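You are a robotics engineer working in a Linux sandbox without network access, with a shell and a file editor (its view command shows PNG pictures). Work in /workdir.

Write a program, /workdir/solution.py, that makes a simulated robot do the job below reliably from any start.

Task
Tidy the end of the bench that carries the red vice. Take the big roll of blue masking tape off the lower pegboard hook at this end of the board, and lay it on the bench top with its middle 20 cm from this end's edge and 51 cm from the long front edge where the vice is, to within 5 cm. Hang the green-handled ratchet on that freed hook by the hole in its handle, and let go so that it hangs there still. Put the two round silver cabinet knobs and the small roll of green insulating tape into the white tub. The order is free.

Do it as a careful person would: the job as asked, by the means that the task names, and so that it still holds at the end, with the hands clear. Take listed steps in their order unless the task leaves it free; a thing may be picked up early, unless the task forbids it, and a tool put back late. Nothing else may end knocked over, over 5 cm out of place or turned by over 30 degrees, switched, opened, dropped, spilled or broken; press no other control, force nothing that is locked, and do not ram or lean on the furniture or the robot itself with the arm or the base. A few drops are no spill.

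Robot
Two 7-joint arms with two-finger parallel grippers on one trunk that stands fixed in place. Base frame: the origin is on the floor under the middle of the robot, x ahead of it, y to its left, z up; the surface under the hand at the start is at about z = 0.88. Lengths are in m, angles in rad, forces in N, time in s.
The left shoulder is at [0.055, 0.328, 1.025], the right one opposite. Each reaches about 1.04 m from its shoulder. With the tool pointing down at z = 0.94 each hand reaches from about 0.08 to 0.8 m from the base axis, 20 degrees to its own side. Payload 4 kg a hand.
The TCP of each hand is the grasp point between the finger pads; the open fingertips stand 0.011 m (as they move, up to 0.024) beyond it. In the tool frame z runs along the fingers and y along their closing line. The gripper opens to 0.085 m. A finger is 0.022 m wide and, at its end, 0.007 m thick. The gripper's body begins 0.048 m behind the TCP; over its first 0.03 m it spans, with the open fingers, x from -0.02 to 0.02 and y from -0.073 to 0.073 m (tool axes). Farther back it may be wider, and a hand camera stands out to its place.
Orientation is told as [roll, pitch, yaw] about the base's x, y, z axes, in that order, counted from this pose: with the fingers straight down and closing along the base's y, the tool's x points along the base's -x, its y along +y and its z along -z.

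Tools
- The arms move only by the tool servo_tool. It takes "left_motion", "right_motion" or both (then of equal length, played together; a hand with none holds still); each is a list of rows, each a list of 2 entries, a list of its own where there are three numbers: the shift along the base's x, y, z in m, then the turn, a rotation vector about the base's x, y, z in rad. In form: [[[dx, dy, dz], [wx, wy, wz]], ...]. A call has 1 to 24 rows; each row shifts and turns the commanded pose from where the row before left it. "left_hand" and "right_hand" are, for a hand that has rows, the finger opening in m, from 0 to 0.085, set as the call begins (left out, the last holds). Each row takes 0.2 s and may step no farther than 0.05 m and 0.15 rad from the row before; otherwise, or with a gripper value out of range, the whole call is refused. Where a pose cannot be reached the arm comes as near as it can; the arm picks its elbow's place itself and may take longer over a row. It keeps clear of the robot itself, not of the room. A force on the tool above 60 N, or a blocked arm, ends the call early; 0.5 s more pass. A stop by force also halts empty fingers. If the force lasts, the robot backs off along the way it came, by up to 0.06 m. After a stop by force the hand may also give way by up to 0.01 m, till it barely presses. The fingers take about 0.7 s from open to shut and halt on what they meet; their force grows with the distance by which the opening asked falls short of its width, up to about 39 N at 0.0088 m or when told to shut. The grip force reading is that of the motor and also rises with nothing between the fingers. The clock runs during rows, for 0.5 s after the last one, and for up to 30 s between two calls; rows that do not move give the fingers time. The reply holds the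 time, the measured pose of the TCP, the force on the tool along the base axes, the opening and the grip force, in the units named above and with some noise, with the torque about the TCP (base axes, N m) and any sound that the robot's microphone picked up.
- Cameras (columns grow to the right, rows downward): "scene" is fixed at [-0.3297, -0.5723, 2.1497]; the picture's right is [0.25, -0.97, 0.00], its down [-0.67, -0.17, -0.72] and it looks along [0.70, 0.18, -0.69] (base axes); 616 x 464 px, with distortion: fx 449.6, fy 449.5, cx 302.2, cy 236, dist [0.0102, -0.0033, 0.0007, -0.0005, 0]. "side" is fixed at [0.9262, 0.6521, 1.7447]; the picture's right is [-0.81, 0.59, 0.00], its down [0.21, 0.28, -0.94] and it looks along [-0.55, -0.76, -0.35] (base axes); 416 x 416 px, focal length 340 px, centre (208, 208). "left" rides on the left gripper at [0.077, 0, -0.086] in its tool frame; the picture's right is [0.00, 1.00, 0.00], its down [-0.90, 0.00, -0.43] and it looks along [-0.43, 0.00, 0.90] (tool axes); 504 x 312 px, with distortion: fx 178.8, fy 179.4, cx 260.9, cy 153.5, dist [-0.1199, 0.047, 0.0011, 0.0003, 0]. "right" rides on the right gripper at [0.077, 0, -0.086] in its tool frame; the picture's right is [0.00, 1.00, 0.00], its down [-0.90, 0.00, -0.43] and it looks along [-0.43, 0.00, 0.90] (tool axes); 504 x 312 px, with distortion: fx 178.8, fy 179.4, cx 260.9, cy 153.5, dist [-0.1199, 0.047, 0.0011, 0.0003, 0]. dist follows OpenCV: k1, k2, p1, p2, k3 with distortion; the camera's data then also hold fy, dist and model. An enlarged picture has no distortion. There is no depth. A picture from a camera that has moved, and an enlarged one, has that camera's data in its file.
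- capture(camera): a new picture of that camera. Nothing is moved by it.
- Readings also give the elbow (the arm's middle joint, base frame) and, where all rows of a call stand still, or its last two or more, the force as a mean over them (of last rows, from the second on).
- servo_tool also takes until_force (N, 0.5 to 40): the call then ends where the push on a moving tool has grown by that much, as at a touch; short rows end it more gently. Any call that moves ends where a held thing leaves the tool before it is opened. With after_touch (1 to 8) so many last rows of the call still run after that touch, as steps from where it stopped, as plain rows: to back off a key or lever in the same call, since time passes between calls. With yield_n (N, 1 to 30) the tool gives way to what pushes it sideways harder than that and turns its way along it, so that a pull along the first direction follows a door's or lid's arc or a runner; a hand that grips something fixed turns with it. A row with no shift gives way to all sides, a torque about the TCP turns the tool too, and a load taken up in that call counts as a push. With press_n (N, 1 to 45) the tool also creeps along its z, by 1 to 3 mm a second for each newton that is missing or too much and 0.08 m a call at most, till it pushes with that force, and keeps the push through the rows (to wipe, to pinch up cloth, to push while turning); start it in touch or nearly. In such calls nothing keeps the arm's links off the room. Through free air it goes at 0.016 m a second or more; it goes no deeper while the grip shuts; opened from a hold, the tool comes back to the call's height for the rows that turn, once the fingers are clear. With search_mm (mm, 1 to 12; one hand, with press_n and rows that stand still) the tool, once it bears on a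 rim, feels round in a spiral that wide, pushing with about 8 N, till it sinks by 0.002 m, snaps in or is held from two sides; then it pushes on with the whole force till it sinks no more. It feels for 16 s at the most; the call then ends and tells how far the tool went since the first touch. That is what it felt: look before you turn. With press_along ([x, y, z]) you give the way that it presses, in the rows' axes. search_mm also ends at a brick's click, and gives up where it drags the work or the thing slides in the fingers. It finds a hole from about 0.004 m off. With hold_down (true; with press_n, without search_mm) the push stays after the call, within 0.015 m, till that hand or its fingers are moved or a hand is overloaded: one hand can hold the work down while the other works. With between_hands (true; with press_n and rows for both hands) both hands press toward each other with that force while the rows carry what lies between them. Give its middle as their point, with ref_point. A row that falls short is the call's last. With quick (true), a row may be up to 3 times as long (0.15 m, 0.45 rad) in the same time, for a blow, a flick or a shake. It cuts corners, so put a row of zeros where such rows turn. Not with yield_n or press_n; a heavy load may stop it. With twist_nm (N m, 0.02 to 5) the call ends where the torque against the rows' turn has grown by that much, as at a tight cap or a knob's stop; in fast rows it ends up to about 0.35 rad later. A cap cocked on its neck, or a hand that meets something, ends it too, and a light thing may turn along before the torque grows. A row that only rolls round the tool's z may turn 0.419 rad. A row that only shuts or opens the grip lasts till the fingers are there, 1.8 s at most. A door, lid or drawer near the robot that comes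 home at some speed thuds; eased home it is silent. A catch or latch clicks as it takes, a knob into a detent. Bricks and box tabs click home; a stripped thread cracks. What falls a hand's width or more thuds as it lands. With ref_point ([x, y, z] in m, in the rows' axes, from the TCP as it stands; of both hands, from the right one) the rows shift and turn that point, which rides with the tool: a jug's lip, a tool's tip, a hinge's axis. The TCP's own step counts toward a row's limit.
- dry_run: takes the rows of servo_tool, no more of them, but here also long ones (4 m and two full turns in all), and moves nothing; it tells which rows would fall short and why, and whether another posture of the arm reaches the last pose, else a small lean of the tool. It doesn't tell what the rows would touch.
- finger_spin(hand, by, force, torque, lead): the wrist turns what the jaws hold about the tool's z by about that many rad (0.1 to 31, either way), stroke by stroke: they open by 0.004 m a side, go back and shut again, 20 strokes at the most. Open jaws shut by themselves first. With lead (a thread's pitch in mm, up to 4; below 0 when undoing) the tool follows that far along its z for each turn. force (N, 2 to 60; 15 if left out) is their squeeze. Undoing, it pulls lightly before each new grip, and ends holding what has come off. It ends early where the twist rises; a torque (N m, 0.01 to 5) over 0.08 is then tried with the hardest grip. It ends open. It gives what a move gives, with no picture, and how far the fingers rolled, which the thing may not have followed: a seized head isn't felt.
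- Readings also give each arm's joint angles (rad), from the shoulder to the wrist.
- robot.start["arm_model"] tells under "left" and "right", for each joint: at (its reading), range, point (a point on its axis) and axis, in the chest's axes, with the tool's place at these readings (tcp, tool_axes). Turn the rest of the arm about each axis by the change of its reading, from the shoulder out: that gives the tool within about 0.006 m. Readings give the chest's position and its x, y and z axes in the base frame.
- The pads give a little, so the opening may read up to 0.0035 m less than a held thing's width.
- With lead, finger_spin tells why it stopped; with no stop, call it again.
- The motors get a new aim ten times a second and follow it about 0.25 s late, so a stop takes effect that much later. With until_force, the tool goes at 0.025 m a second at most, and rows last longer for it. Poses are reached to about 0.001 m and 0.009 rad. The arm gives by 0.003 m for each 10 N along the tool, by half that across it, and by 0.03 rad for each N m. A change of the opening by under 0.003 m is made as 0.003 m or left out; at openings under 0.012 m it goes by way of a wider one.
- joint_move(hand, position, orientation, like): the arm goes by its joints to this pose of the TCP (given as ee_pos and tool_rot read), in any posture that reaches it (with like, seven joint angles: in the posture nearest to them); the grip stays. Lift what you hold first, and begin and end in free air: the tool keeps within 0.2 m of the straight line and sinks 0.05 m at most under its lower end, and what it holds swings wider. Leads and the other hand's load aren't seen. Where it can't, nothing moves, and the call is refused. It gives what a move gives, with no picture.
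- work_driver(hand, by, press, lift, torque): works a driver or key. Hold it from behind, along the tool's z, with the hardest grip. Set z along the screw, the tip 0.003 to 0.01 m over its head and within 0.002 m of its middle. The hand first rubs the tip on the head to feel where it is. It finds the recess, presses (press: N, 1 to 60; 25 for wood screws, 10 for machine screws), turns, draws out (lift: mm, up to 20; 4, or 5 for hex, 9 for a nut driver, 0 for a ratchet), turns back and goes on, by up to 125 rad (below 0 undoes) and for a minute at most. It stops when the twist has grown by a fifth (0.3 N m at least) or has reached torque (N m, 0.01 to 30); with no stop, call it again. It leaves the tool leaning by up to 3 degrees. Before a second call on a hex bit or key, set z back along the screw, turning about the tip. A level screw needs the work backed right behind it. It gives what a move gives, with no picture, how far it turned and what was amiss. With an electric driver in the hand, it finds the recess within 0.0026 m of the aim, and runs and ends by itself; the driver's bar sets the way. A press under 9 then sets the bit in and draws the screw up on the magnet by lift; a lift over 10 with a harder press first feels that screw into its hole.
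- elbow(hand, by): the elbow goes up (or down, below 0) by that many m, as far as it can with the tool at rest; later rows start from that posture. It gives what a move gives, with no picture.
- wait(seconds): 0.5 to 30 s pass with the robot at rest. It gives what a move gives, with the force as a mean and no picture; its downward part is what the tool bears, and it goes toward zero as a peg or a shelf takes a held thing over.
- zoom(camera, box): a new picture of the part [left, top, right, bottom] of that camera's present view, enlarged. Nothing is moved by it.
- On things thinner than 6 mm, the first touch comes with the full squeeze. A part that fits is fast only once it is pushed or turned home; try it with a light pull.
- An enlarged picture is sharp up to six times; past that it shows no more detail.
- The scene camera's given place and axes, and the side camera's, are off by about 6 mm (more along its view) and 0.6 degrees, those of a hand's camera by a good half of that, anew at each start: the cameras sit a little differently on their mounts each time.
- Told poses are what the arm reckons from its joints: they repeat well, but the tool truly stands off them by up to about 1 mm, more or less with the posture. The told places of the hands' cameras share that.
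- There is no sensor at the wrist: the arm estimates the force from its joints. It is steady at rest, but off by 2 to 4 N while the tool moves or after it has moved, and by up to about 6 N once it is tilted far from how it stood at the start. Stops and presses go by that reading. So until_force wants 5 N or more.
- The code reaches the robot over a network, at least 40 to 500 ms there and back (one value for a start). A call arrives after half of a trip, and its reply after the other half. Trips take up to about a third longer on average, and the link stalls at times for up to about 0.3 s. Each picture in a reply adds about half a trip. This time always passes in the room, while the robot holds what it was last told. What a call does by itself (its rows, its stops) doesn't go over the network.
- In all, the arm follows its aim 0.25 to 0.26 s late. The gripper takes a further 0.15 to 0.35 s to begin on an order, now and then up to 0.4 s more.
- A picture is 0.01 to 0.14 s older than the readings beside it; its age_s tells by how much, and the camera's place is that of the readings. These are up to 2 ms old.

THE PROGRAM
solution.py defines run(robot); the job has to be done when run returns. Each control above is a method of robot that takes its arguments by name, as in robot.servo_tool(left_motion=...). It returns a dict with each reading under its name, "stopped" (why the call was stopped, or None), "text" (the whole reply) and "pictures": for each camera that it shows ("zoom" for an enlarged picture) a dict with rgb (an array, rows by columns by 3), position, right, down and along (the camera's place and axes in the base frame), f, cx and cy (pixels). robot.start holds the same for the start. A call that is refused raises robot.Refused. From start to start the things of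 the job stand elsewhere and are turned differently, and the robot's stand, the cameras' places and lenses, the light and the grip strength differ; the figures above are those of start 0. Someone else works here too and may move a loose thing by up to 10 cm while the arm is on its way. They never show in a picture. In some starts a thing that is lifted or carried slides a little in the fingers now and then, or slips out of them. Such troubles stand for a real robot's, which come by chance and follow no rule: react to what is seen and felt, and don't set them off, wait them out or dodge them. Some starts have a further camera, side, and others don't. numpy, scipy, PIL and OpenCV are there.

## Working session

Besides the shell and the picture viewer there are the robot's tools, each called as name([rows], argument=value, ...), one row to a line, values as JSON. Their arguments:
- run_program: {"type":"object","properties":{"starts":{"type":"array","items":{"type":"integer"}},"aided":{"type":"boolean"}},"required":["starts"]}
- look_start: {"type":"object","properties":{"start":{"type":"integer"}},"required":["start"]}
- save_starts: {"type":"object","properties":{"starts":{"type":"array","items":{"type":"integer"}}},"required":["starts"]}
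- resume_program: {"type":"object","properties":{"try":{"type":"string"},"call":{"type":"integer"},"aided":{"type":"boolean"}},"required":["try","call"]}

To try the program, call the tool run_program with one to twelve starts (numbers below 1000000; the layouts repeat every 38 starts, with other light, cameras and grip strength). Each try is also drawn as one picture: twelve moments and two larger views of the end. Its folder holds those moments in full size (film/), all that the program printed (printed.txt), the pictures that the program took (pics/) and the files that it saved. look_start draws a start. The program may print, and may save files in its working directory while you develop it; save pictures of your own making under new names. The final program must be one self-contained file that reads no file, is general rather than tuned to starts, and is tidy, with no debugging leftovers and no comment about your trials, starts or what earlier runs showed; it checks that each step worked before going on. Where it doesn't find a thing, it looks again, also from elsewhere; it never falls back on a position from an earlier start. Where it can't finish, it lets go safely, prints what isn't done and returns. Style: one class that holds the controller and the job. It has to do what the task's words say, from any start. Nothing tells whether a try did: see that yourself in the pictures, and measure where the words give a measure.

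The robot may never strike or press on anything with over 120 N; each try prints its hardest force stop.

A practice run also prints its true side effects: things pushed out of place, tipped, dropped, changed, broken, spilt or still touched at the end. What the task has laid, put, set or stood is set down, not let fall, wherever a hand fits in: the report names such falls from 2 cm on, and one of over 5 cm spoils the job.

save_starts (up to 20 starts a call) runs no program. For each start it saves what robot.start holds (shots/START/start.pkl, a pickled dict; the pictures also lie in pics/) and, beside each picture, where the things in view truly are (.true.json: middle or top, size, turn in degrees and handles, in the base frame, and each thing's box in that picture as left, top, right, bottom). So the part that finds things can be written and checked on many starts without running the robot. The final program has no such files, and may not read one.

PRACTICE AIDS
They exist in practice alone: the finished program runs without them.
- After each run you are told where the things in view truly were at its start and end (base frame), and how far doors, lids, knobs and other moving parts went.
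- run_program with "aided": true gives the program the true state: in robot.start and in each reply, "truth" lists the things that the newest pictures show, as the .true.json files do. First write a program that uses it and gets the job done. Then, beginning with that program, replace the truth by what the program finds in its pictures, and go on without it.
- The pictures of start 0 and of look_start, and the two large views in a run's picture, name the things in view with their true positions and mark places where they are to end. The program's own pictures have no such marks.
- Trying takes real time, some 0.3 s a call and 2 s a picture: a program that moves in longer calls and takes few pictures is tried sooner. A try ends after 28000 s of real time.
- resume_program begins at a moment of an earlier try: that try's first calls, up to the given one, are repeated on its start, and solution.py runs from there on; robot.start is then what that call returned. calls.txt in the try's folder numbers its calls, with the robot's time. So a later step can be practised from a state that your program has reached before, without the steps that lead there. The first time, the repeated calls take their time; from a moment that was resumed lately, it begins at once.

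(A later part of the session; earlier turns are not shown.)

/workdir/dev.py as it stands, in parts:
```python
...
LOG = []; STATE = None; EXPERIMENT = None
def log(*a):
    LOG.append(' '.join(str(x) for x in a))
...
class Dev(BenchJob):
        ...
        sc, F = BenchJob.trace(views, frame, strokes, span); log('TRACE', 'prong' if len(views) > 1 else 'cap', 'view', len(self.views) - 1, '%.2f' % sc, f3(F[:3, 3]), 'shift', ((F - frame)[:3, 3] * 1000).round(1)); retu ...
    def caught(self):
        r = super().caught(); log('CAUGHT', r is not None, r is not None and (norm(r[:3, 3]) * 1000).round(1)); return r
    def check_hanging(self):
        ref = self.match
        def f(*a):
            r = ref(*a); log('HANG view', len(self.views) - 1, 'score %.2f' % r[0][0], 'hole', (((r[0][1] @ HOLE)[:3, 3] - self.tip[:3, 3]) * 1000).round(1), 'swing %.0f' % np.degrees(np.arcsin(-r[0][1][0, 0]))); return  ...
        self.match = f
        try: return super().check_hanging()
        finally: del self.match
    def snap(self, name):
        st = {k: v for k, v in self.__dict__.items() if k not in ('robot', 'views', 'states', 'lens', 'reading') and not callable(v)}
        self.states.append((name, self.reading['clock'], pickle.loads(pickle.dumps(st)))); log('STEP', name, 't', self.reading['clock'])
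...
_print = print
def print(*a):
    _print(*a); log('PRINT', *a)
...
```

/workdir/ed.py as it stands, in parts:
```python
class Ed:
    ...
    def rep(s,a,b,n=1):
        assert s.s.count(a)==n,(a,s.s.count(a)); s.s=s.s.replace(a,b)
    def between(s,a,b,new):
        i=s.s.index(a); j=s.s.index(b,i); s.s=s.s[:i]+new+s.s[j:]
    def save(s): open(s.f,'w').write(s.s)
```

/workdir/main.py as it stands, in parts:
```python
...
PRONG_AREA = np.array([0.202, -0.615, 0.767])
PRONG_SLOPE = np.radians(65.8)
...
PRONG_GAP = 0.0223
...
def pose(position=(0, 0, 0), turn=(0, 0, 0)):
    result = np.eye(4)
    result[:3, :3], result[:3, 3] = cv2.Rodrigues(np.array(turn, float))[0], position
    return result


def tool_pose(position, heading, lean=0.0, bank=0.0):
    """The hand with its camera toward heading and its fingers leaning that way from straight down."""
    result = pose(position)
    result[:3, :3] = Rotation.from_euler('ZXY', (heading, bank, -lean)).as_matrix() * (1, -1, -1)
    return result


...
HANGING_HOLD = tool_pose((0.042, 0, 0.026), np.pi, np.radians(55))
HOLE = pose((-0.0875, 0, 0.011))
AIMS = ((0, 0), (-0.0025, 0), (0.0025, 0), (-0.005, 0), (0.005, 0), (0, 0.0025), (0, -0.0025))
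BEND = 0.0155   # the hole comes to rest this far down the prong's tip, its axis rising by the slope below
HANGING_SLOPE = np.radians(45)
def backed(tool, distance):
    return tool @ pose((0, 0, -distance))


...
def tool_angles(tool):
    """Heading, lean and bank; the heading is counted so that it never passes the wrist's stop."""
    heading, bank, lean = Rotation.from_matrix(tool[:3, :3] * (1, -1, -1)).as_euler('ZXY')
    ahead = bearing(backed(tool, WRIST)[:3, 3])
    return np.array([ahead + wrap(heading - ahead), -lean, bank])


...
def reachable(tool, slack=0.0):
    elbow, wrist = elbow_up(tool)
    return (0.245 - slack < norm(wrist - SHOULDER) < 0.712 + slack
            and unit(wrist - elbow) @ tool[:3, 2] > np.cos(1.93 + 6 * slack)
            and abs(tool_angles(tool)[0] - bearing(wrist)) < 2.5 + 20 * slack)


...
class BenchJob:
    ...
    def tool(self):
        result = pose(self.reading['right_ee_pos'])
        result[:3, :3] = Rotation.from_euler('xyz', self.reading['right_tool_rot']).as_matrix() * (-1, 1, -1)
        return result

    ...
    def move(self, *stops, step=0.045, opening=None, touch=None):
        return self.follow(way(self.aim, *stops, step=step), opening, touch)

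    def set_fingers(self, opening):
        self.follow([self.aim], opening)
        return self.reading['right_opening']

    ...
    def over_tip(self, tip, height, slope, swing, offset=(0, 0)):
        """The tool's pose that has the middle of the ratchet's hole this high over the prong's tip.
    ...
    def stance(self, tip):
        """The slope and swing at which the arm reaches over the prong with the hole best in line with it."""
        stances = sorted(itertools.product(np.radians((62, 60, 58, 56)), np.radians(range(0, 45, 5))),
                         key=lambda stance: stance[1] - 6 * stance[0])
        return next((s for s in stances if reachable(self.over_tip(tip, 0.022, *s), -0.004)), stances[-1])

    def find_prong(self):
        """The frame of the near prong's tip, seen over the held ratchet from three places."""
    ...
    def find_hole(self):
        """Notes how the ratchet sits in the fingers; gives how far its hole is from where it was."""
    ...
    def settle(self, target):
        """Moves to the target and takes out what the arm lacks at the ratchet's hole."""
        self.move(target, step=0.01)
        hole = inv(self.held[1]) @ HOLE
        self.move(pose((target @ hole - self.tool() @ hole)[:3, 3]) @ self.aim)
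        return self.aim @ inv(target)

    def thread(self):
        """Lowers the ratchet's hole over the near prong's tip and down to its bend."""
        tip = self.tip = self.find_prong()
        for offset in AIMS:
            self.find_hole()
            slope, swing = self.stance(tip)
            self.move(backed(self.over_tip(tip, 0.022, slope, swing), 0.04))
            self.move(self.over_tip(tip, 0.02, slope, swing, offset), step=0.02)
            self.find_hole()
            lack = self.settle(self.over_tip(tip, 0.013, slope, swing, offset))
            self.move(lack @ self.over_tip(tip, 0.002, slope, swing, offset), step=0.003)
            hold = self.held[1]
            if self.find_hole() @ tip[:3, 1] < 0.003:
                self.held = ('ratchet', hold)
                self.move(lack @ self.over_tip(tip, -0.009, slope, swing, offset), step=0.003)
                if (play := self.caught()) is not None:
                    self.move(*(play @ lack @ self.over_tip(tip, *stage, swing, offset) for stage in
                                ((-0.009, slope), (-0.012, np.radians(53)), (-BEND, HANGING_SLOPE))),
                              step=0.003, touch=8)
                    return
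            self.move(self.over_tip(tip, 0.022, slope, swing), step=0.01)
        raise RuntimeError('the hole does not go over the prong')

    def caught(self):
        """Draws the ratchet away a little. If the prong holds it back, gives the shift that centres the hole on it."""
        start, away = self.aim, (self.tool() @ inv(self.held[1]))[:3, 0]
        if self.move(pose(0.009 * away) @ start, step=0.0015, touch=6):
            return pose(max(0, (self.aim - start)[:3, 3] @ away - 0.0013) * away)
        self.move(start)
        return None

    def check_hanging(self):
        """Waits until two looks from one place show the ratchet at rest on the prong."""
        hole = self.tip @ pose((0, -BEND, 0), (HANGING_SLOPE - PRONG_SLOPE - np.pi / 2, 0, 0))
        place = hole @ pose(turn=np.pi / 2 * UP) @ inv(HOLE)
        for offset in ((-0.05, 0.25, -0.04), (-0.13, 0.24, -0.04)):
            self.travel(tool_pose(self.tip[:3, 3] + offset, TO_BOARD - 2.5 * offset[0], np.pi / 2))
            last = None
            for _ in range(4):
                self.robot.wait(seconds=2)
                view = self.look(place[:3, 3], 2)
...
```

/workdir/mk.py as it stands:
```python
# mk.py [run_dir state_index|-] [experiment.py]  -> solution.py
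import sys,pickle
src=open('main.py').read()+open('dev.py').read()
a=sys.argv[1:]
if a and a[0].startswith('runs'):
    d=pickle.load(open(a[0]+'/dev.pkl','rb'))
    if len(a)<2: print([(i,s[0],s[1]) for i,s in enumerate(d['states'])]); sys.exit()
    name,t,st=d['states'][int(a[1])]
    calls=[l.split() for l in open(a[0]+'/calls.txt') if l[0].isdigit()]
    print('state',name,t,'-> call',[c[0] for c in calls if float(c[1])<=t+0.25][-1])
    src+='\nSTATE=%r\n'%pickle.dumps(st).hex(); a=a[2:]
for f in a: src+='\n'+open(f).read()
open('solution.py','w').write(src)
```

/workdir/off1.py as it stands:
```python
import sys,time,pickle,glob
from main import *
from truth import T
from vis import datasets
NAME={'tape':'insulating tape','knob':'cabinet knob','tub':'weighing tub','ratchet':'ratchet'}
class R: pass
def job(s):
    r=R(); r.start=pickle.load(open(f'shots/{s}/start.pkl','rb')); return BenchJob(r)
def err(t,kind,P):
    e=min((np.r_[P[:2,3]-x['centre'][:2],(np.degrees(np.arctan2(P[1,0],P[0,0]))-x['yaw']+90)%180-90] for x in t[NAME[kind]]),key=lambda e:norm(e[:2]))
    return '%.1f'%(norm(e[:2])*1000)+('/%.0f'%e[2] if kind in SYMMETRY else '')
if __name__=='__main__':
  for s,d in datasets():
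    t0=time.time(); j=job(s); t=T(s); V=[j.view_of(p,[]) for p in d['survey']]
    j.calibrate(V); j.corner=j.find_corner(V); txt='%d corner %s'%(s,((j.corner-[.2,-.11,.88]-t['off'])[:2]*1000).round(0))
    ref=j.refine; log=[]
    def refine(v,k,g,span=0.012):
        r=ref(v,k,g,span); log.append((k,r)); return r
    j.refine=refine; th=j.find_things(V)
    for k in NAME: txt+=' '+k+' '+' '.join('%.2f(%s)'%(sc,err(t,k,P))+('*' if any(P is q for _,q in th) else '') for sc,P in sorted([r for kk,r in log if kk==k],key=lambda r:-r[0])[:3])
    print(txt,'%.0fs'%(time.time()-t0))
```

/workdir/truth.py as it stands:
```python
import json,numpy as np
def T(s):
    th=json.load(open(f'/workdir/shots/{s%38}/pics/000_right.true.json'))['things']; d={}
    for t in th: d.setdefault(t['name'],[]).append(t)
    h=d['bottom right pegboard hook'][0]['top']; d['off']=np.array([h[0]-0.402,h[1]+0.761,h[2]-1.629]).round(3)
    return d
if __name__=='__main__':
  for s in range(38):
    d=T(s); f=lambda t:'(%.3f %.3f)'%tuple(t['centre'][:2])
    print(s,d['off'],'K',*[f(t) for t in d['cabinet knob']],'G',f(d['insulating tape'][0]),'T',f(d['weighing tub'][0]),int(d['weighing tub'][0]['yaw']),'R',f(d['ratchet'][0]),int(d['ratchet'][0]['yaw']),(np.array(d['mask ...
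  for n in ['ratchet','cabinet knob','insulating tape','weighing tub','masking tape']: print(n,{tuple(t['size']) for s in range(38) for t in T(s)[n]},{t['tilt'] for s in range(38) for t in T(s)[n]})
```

```bash
cd /workdir && cat > t9.py <<'EOF'
from off1 import *
j=job(0); j.held=('ratchet',HANGING_HOLD)
for dx,dy in ((-.05,-.05),(0,0),(0,-.05),(.05,0),(.05,-.05),(.15,0),(.15,-.05)):
    tip=pose(np.array([.2+dx,-.11+dy,.88])+PRONG_AREA-(PRONG_GAP/2,0,0),(PRONG_SLOPE,0,0))
    print(dx,dy,np.degrees(j.stance(tip)),[(s,next((w for w in range(-10,50) if reachable(j.over_tip(tip,h,np.radians(s),np.radians(w)),-0.004)),None)) for h,s in ((-.009,60),(-.012,53),(-.0155,45),(-.0155,41))])
EOF
python3 t9.py; python3 - <<'EOF'
import sys; sys.path.insert(0,'/workdir')
from truth import T
import collections
print(collections.Counter(tuple(T(s)['off'].round(3)) for s in range(38)))
EOF
```

```text
-0.05 -0.05 [62.  0.] [(60, -10), (53, -10), (45, -10), (41, -10)]
0 0 [62.  5.] [(60, -7), (53, -10), (45, -10), (41, -10)]
0 -0.05 [62.  5.] [(60, -7), (53, -10), (45, -10), (41, -10)]
0.05 0 [62. 15.] [(60, 0), (53, -10), (45, -10), (41, -10)]
0.05 -0.05 [62. 15.] [(60, 0), (53, -10), (45, -10), (41, -10)]
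0.15 0 [60. 25.] [(60, 15), (53, 4), (45, -5), (41, -8)]
0.15 -0.05 [60. 30.] [(60, 15), (53, 4), (45, -5), (41, -8)]
Counter({(np.float64(0.0), np.float64(0.0), np.float64(0.0)): 24, (np.float64(0.0), np.float64(-0.05), np.float64(0.0)): 6, (np.float64(-0.05), np.float64(-0.05), np.float64(0.0)): 5, (np.float64(0.05), np.float64(-0.05), np.float64(0.0)): 2, (np.float64(0.15), np.float64(-0.05), np.float64(0.0)): 1})
```

```bash
cd /workdir && cat ed.py && cat > e5.py <<'EOF'
from ed import Ed
e=Ed()
e.between("    def thread(self):","    def check_hanging(self):",'''    def thread(self):
        """Lowers the ratchet's hole over the near prong's tip and down to its bend."""
        tip = self.tip = self.find_prong()
        for offset in AIMS:
            self.find_hole()
            stance = self.stance(tip)
            self.move(backed(self.over_tip(tip, 0.022, *stance), 0.04))
            self.move(self.over_tip(tip, 0.02, *stance, offset), step=0.02)
            self.find_hole()
            lack = self.settle(self.over_tip(tip, 0.013, *stance, offset))
            entered, through = (lack @ self.over_tip(tip, height, *stance, offset) for height in (0.002, -0.009))
            self.move(entered, step=0.003)
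            if self.find_hole() @ tip[:3, 1] < 0.003:
                self.move(through, step=0.003)
                if self.seat(*stance):
                    return
            self.move(self.over_tip(tip, 0.022, *stance), step=0.01)
        raise RuntimeError('the hole does not go over the prong')

    def centre_hole(self):
        """Feels for both ends of the hole and goes to their middle; tells whether the prong is between them."""
        start, along, walls = self.aim, (self.tool() @ inv(self.held[1]))[:3, 0], []
        for reach in (0.012, -0.014):
            if not self.move(pose(reach * along) @ start, step=0.0015, touch=6):
                self.move(start)
                return False
            walls.append((self.aim - start)[:3, 3] @ along)
        self.move(pose(np.mean(walls) * along) @ start)
        return True

    def hole_on_tip(self):
        """Looks at the hole; gives its place in the frame of the prong's tip."""
        self.find_hole()
        return (inv(self.tip) @ self.aim @ inv(self.held[1]) @ HOLE)[:3, 3]

    def seat(self, slope, swing):
        """Lets the ratchet down till its hole sits in the prong's bend; tells whether it got there."""
        for _ in range(3):
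            if not self.centre_hole():
                break
            tip = self.tip @ pose(self.hole_on_tip() * (1, 0, 1))
            stages = (-0.009, slope, swing), (-0.012, np.radians(53), swing / 2), (-BEND, HANGING_SLOPE, 0)
            self.move(*(self.over_tip(tip, *stage) for stage in stages), step=0.003, touch=8)
            height = self.hole_on_tip()[1]
            if height < 0.0035 - BEND:
                return True
            self.move(self.over_tip(tip, height, slope, swing), step=0.005)
        return False

''')
e.save()
e=Ed('dev.py')
e.rep("""    def caught(self):
        r = super().caught(); log('CAUGHT', r is not None, r is not None and (norm(r[:3, 3]) * 1000).round(1)); return r
""","""    def centre_hole(self):
        a = self.aim; r = super().centre_hole(); log('CAUGHT', r, ((self.aim - a)[:3, 3] @ (a @ inv(self.held[1]))[:3, 0] * 1000).round(1)); return r
    def hole_on_tip(self):
        r = super().hole_on_tip(); log('HOLE', (r * 1000).round(1)); return r
""")
e.save()
EOF
python3 e5.py
cat > e51.py <<'EOF'
def EXPERIMENT(j):
    j.reading=j.robot.wait(seconds=0.5); j.aim=j.tool()
    def tr(tag):
        r=j.robot.capture(camera='scene'); print(tag,[{k:v for k,v in t.items() if k in('centre','tilt','yaw')} for t in r['truth'] if 'ratchet' in t['name']], j.reading['right_contact_force'])
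    j.thread(); tr('seated'); j.snap('seated')
    hold=j.held
    j.held=None; j.set_fingers(0.036); tr('free')
    for l in LOG:
        if l[:4] in ('CAUG','HOLE','  mv'): _print(l[:150].split(' q ')[0])
EOF
python3 mk.py runs/057_start211 17 e51.py
```

```text
class Ed:
    def __init__(s,f='main.py'): s.f=f; s.s=open(f).read()
    def rep(s,a,b,n=1):
        assert s.s.count(a)==n,(a,s.s.count(a)); s.s=s.s.replace(a,b)
    def between(s,a,b,new):
        i=s.s.index(a); j=s.s.index(b,i); s.s=s.s[:i]+new+s.s[j:]
    def save(s): open(s.f,'w').write(s.s)
state thread  243.8 -> call 91
```

resume_program(try="057_start211", call=91, aided=true)

```text
start 211: the program ran to its end; ended at 293 s after 40 calls; force stops 0; side effects: none; picture: runs/061_start211/film.png
truly, at the start (base frame, m): masking tape middle [0.402, -0.794, 1.591], turned -11.0 degrees; ratchet middle [0.462, -0.505, 0.896], turned 22.0 degrees; bottom right pegboard hook top [0.402, -0.761, 1.629], turned 180.0 degrees; insulating tape middle [0.494, -0.165, 0.889], turned -46.0 degrees; weighing tub inside top [0.48, -0.358, 0.883], turned -27.0 degrees; cabinet knob middle [0.25, -0.402, 0.892], turned -26.0 degrees; cabinet knob middle [0.234, -0.581, 0.892], turned -162.0 degrees; weighing tub middle [0.48, -0.358, 0.905], turned -27.0 degrees; vice jaw middle [0.34, -0.097, 0.958], slid to 0.0 (shut 0.0, open 0.064); vice screw handle middle [0.316, -0.007, 0.93], turned to 0.0 degrees (shut 0.0, open 3840.0); bench grinder wheels middle [0.77, -0.43, 1.005], turned to 0.0 degrees (shut 0.0, open 180.0)
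truly, at the end (base frame, m): masking tape middle [0.398, -0.62, 0.892], turned -76.0 degrees; ratchet middle [0.391, -0.667, 1.573], turned 90.0 degrees; bottom right pegboard hook top [0.402, -0.761, 1.629], turned 180.0 degrees; insulating tape middle [0.453, -0.36, 0.893], turned -117.0 degrees; weighing tub inside top [0.48, -0.358, 0.883], turned -27.0 degrees; cabinet knob middle [0.503, -0.342, 0.896], turned -97.0 degrees; cabinet knob middle [0.495, -0.383, 0.896], turned -80.0 degrees; cross screwdriver middle [0.402, -0.799, 1.788], turned -124.0 degrees; rubber mallet middle [0.733, -0.8, 1.73], turned 89.0 degrees; vice screw handle middle [0.316, -0.007, 0.93], turned to 0.0 degrees (shut 0.0, open 3840.0)
truly, parts that move: vice jaw slides from 0 (shut) to 64 (open) mm: 0 at the start, 0 to 0 on the way, 0 at the end; vice screw handle turns from 0 (shut) to 3840 (open) degrees: 0 at the start, 0 to 0 on the way, 0 at the end; bench grinder wheels turns from 0 (shut) to 180 (open) degrees: 0 at the start, 0 to 0 on the way, 0 at the end; bench grinder switch turns from -7 (shut) to 7 (open) degrees: -7 at the start, -7 to -7 on the way, -7 at the end
mv t=253.9 (0.3767 -0.5532 1.6239) hlb [-85.0, 83.0, -2.0] err [ 0.3 -0.3 -0.6] w 0.0153 F [0.9, 0.4, -1.7]
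  mv t=255.1 (0.3795 -0.5939 1.6170) hlb [-85.0, 83.0, -2.0] err [-0.  -0.6 -0.7] w 0.0153 F [1.2, 2.4, -1.6]
  mv t=256.3 (0.3796 -0.5957 1.6106) hlb [-85.0, 83.0, -2.0] err [ 0.1 -0.2 -0.4] w 0.0153 F [0.1, 1.8, 0.2]
  mv t=257.1 (0.3790 -0.5956 1.6119) hlb [-85.0, 83.0, -2.0] err [ 0.3 -0.4  0. ] w 0.0153 F [0.4, 1.1, -0.9]
  mv t=258.5 (0.3790 -0.6001 1.6018) hlb [-85.0, 83.0, -2.0] err [ 0.3 -0.3 -0.1] w 0.0153 F [0.6, 0.9, 0.1]
  mv t=260.4 (0.3787 -0.6055 1.5917) hlb [-85.0, 83.0, -2.0] err [-0.1 -0.8 -0.3] w 0.0153 F [0.0, 1.8, 0.6]
  mv t=261.7 (0.3791 -0.6045 1.5913) hlb [-85.0, 83.0, -2.0] err [  1.4 -10.4   4.8] w 0.0153 F [-0.5, 1.0, -0.3]
  mv t=263.6 (0.3790 -0.6076 1.5932) hlb [-85.0, 83.0, -2.0] err [-1.   9.4 -5.3] w 0.0153 F [2.2, 0.8, -0.9]
  mv t=264.4 (0.3788 -0.6060 1.5926) hlb [-86.0, 83.0, -2.0] err [-0.1 -0.2 -0.1] w 0.0153 F [2.2, 0.9, 0.1]
CAUGHT True -1.4
HOLE [-0.7 -9.7  1.7]
  mv t=268.6 (0.3888 -0.6202 1.5626) hlb [-89.0, 99.0, -0.0] err [-1.8  8.2 11.5] w 0.0153 F [0.5, 3.1, 0.6]
HOLE [ -0.  -11.6   0.2]
  mv t=271.2 (0.3780 -0.6087 1.5893) hlb [-86.0, 86.0, -2.0] err [-1.  -0.4  0.2] w 0.0153 F [0.9, 1.4, -0.1]
  mv t=272.9 (0.3778 -0.6057 1.5873) hlb [-86.0, 86.0, -2.0] err [-0.1 -8.   3.8] w 0.0153 F [0.5, -0.7, 0.3]
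  mv t=274.6 (0.3786 -0.6087 1.5889) hlb [-86.0, 86.0, -2.0] err [-1.6 11.9 -6.8] w 0.0153 F [0.7, 1.7, 0.0]
  mv t=275.4 (0.3785 -0.6073 1.5890) hlb [-86.0, 86.0, -2.0] err [-0.4 -0.3  0.6] w 0.0153 F [1.6, 0.2, -0.8]
CAUGHT True 1.5
HOLE [  1.  -12.3   1.8]
  mv t=279.9 (0.3896 -0.6201 1.5618) hlb [-90.0, 100.0, 0.0] err [-2.9  8.  11.7] w 0.0153 F [0.4, 3.5, -0.9]
HOLE [  0.2 -11.7   0.7]
  mv t=282.4 (0.3802 -0.6081 1.5877) hlb [-86.0, 88.0, -2.0] err [-0.5 -0.4 -0.6] w 0.0153 F [1.7, -0.2, -1.6]
  mv t=284.1 (0.3785 -0.6057 1.5863) hlb [-86.0, 88.0, -2.0] err [-1.2 -8.5  3.7] w 0.0153 F [1.9, -0.8, 0.5]
  mv t=285.8 (0.3805 -0.6084 1.5890) hlb [-86.0, 88.0, -2.0] err [-1.4 11.6 -5.8] w 0.0153 F [0.5, 1.3, -1.2]
  mv t=286.6 (0.3800 -0.6072 1.5876) hlb [-86.0, 88.0, -2.0] err [-0.6 -0.3 -0.2] w 0.0153 F [0.9, 0.4, 0.1]
CAUGHT True 1.0
HOLE [  0.4 -10.7   1.2]
  mv t=291.2 (0.3913 -0.6288 1.5500) hlb [-90.0, 104.0, 0.0] err [-0.5 -0.7 -0. ] w 0.0153 F [2.4, -0.6, 2.4]
HOLE [  0.6 -15.6   0.9]
  mv t=293.0 (0.3916 -0.6276 1.5500) hlb [-90.0, 104.0, 0.0] err [-0.2  0.5 -0. ] w 0.036 F [2.0, 0.8, 2.6]
```

```bash
cd /workdir && head -3 runs/061_start211/printed.txt | cut -c1-200 && cat > e6.py <<'EOF'
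from ed import Ed
e=Ed()
e.rep("""            stages = (-0.009, slope, swing), (-0.012, np.radians(53), swing / 2), (-BEND, HANGING_SLOPE, 0)
""","""            stages = (-0.013, slope, swing), (-0.016, np.radians(53), swing / 2), (-0.0175, HANGING_SLOPE, 0)
""")
e.save()
EOF
python3 e6.py
cat > e51.py <<'EOF'
def EXPERIMENT(j):
    j.reading=j.robot.wait(seconds=0.5); j.aim=j.tool()
    def tr(tag):
        r=j.robot.capture(camera='scene'); log('TRUE',tag,[{k:v for k,v in t.items() if k in('centre','tilt','yaw')} for t in r['truth'] if 'ratchet' in t['name']], j.reading['right_contact_force'])
    j.thread(); tr('seated'); j.snap('seated')
    start=j.aim; R=j.tool()@inv(j.held[1]); down=-R[:3,2]
    for push,amp in ((0.006,0),(0.006,0.008),(0.008,0.012),(0.008,0.016),(0.01,0.016)):
        j.robot.servo_tool(right_motion=[[(push*down).tolist(),[0,0,0]]]+[[[amp*(np.sin((i+1)*np.pi/5)-np.sin(i*np.pi/5)),0,0],[0,0,0]] for i in range(20)]+[[(-push*down).tolist(),[0,0,0]]])
        j.reading=j.robot.wait(seconds=0.5); log('TRUE moved',((j.tool()-start)[:3,3]@R[:3,:3]*1000).round(1))
        j.set_fingers(0.024); j.robot.wait(seconds=1); tr('free %s %s'%(push,amp)); j.set_fingers(0)
    j.held=None; j.set_fingers(0.036); tr('free')
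    for l in LOG:
        if l[:4] in ('CAUG','HOLE','TRUE'): _print(l[:150].split(' q ')[0])
EOF
python3 mk.py runs/057_start211 17 e51.py
```

```text
seated [{'centre': [0.391, -0.667, 1.574], 'yaw': 90.0, 'tilt': 45}] [2.4, -0.6, 2.4]
free [{'centre': [0.391, -0.667, 1.573], 'yaw': 90.0, 'tilt': 45}] [2.0, 0.8, 2.6]
  mv t=248.6 (0.4348 -0.5431 1.5596) hlb [-85.0, 85.0, -2.0] err [-0.5 -0.   0.3] w 0.0153 F [0.8, 1.4, -1.4]
state thread  243.8 -> call 91
```

resume_program(try="057_start211", call=91, aided=true)

```text
start 211: the program ran to its end; ended at 327 s after 56 calls; force stops 0; side effects: none; picture: runs/062_start211/film.png
truly, at the start (base frame, m): masking tape middle [0.402, -0.794, 1.591], turned -11.0 degrees; ratchet middle [0.462, -0.505, 0.896], turned 22.0 degrees; bottom right pegboard hook top [0.402, -0.761, 1.629], turned 180.0 degrees; insulating tape middle [0.494, -0.165, 0.889], turned -46.0 degrees; weighing tub inside top [0.48, -0.358, 0.883], turned -27.0 degrees; cabinet knob middle [0.25, -0.402, 0.892], turned -26.0 degrees; cabinet knob middle [0.234, -0.581, 0.892], turned -162.0 degrees; weighing tub middle [0.48, -0.358, 0.905], turned -27.0 degrees; vice jaw middle [0.34, -0.097, 0.958], slid to 0.0 (shut 0.0, open 0.064); vice screw handle middle [0.316, -0.007, 0.93], turned to 0.0 degrees (shut 0.0, open 3840.0); bench grinder wheels middle [0.77, -0.43, 1.005], turned to 0.0 degrees (shut 0.0, open 180.0)
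truly, at the end (base frame, m): masking tape middle [0.398, -0.62, 0.892], turned -76.0 degrees; ratchet middle [0.389, -0.667, 1.573], turned 93.0 degrees; bottom right pegboard hook top [0.402, -0.761, 1.629], turned 180.0 degrees; insulating tape middle [0.453, -0.36, 0.893], turned -117.0 degrees; weighing tub inside top [0.48, -0.358, 0.883], turned -27.0 degrees; cabinet knob middle [0.503, -0.342, 0.896], turned -97.0 degrees; cabinet knob middle [0.495, -0.383, 0.896], turned -80.0 degrees; cross screwdriver middle [0.402, -0.799, 1.788], turned -124.0 degrees; rubber mallet middle [0.733, -0.8, 1.73], turned 89.0 degrees; vice screw handle middle [0.316, -0.007, 0.93], turned to 0.0 degrees (shut 0.0, open 3840.0)
truly, parts that move: vice jaw slides from 0 (shut) to 64 (open) mm: 0 at the start, 0 to 0 on the way, 0 at the end; vice screw handle turns from 0 (shut) to 3840 (open) degrees: 0 at the start, 0 to 0 on the way, 0 at the end; bench grinder wheels turns from 0 (shut) to 180 (open) degrees: 0 at the start, 0 to 0 on the way, 0 at the end; bench grinder switch turns from -7 (shut) to 7 (open) degrees: -7 at the start, -7 to -7 on the way, -7 at the end
CAUGHT True -1.6
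HOLE [-1.6 -8.1  0.5]
HOLE [  1.1 -16.2   0.5]
TRUE seated [{'centre': [0.389, -0.667, 1.573], 'yaw': 92.0, 'tilt': 45}] [0.9, 0.9, 5.3]
TRUE moved [-1.3  1.2  0.1]
TRUE free 0.006 0 [{'centre': [0.389, -0.668, 1.573], 'yaw': 92.0, 'tilt': 45}] [1.1, 1.7, 2.4]
TRUE moved [-0.5  3.  -1.4]
TRUE free 0.006 0.008 [{'centre': [0.388, -0.668, 1.573], 'yaw': 93.0, 'tilt': 45}] [1.4, 0.9, 1.9]
TRUE moved [0.5 1.3 0.4]
TRUE free 0.008 0.012 [{'centre': [0.389, -0.668, 1.573], 'yaw': 93.0, 'tilt': 45}] [1.2, 1.3, 2.8]
TRUE moved [ 0.8  1.1 -0.1]
TRUE free 0.008 0.016 [{'centre': [0.39, -0.668, 1.573], 'yaw': 92.0, 'tilt': 45}] [1.4, 0.8, 2.7]
TRUE moved [ 0.7  1.  -1.1]
TRUE free 0.01 0.016 [{'centre': [0.39, -0.668, 1.573], 'yaw': 92.0, 'tilt': 45}] [1.4, 1.0, 1.2]
TRUE free [{'centre': [0.389, -0.667, 1.573], 'yaw': 93.0, 'tilt': 45}] [1.5, 0.9, 1.2]
```

```bash
cd /workdir && cat > e7.py <<'EOF'
from ed import Ed
e=Ed()
e.rep("""BEND = 0.0155   # the hole comes to rest this far down the prong's tip, its axis rising by the slope below
HANGING_SLOPE = np.radians(45)
""","""# The hole is too deep to pass the prong's bend: it comes to rest this far down the tip, its axis at this slope.
BEND = 0.0155
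HANGING_SLOPE = np.radians(45)
""")
e.rep('''        """Lets the ratchet down till its hole sits in the prong's bend; tells whether it got there."""
''','''        """Lets the ratchet down till its hole sits in the prong's bend; tells whether it got there.

        The way aims a little deep: the ratchet swivels in the fingers, which keeps a light push on the hole."""
''')
e.rep("""            stages = (-0.013, slope, swing), (-0.016, np.radians(53), swing / 2), (-0.0175, HANGING_SLOPE, 0)
""","""            stages = (-0.013, slope, swing), (-0.016, np.radians(53), swing / 2), (-BEND - 0.002, HANGING_SLOPE, 0)
""")
e.rep("""# How things look: (cue, height, weight, outline, sizes). Outlines are 'band' (inner and outer
# radius), 'bar' (two ends and half width), 'rim' (half sides, outside, and thickness), and for
# edges 'circle' (centre and radius), 'sides' (two ends and half width) and 'frame' (half sides).
""","""# How things look: (cue, height, weight, outline, sizes). Cues are colours, 'edge', 'shade' (darker than the
# surroundings) and 'parallax' (unlike from view to view, as what stands on the bench is). Outlines are 'band'
# (inner and outer radius), 'bar' (two ends and half width), 'rim' (outer half sides and thickness), and for
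# edges 'circle' (centre and radius), 'sides' (two ends and half width) and 'frame' (half sides).
""")
e.rep("""                    yield [first, tool_pose((x, y, height), *(tool_angles(first) + tool_angles(last)) / 2), last, target]
""","""                    middle = tool_pose((x, y, height), *(tool_angles(first) + tool_angles(last)) / 2)
                    yield [first, middle, last, target]
""")
e.save()
EOF
python3 e7.py; awk 'length>120{print FILENAME": "FNR": "length}' main.py; python3 -m pyflakes main.py 2>/dev/null; python3 mk.py; cp main.py main_v6.py
```

```text
(no output)
```

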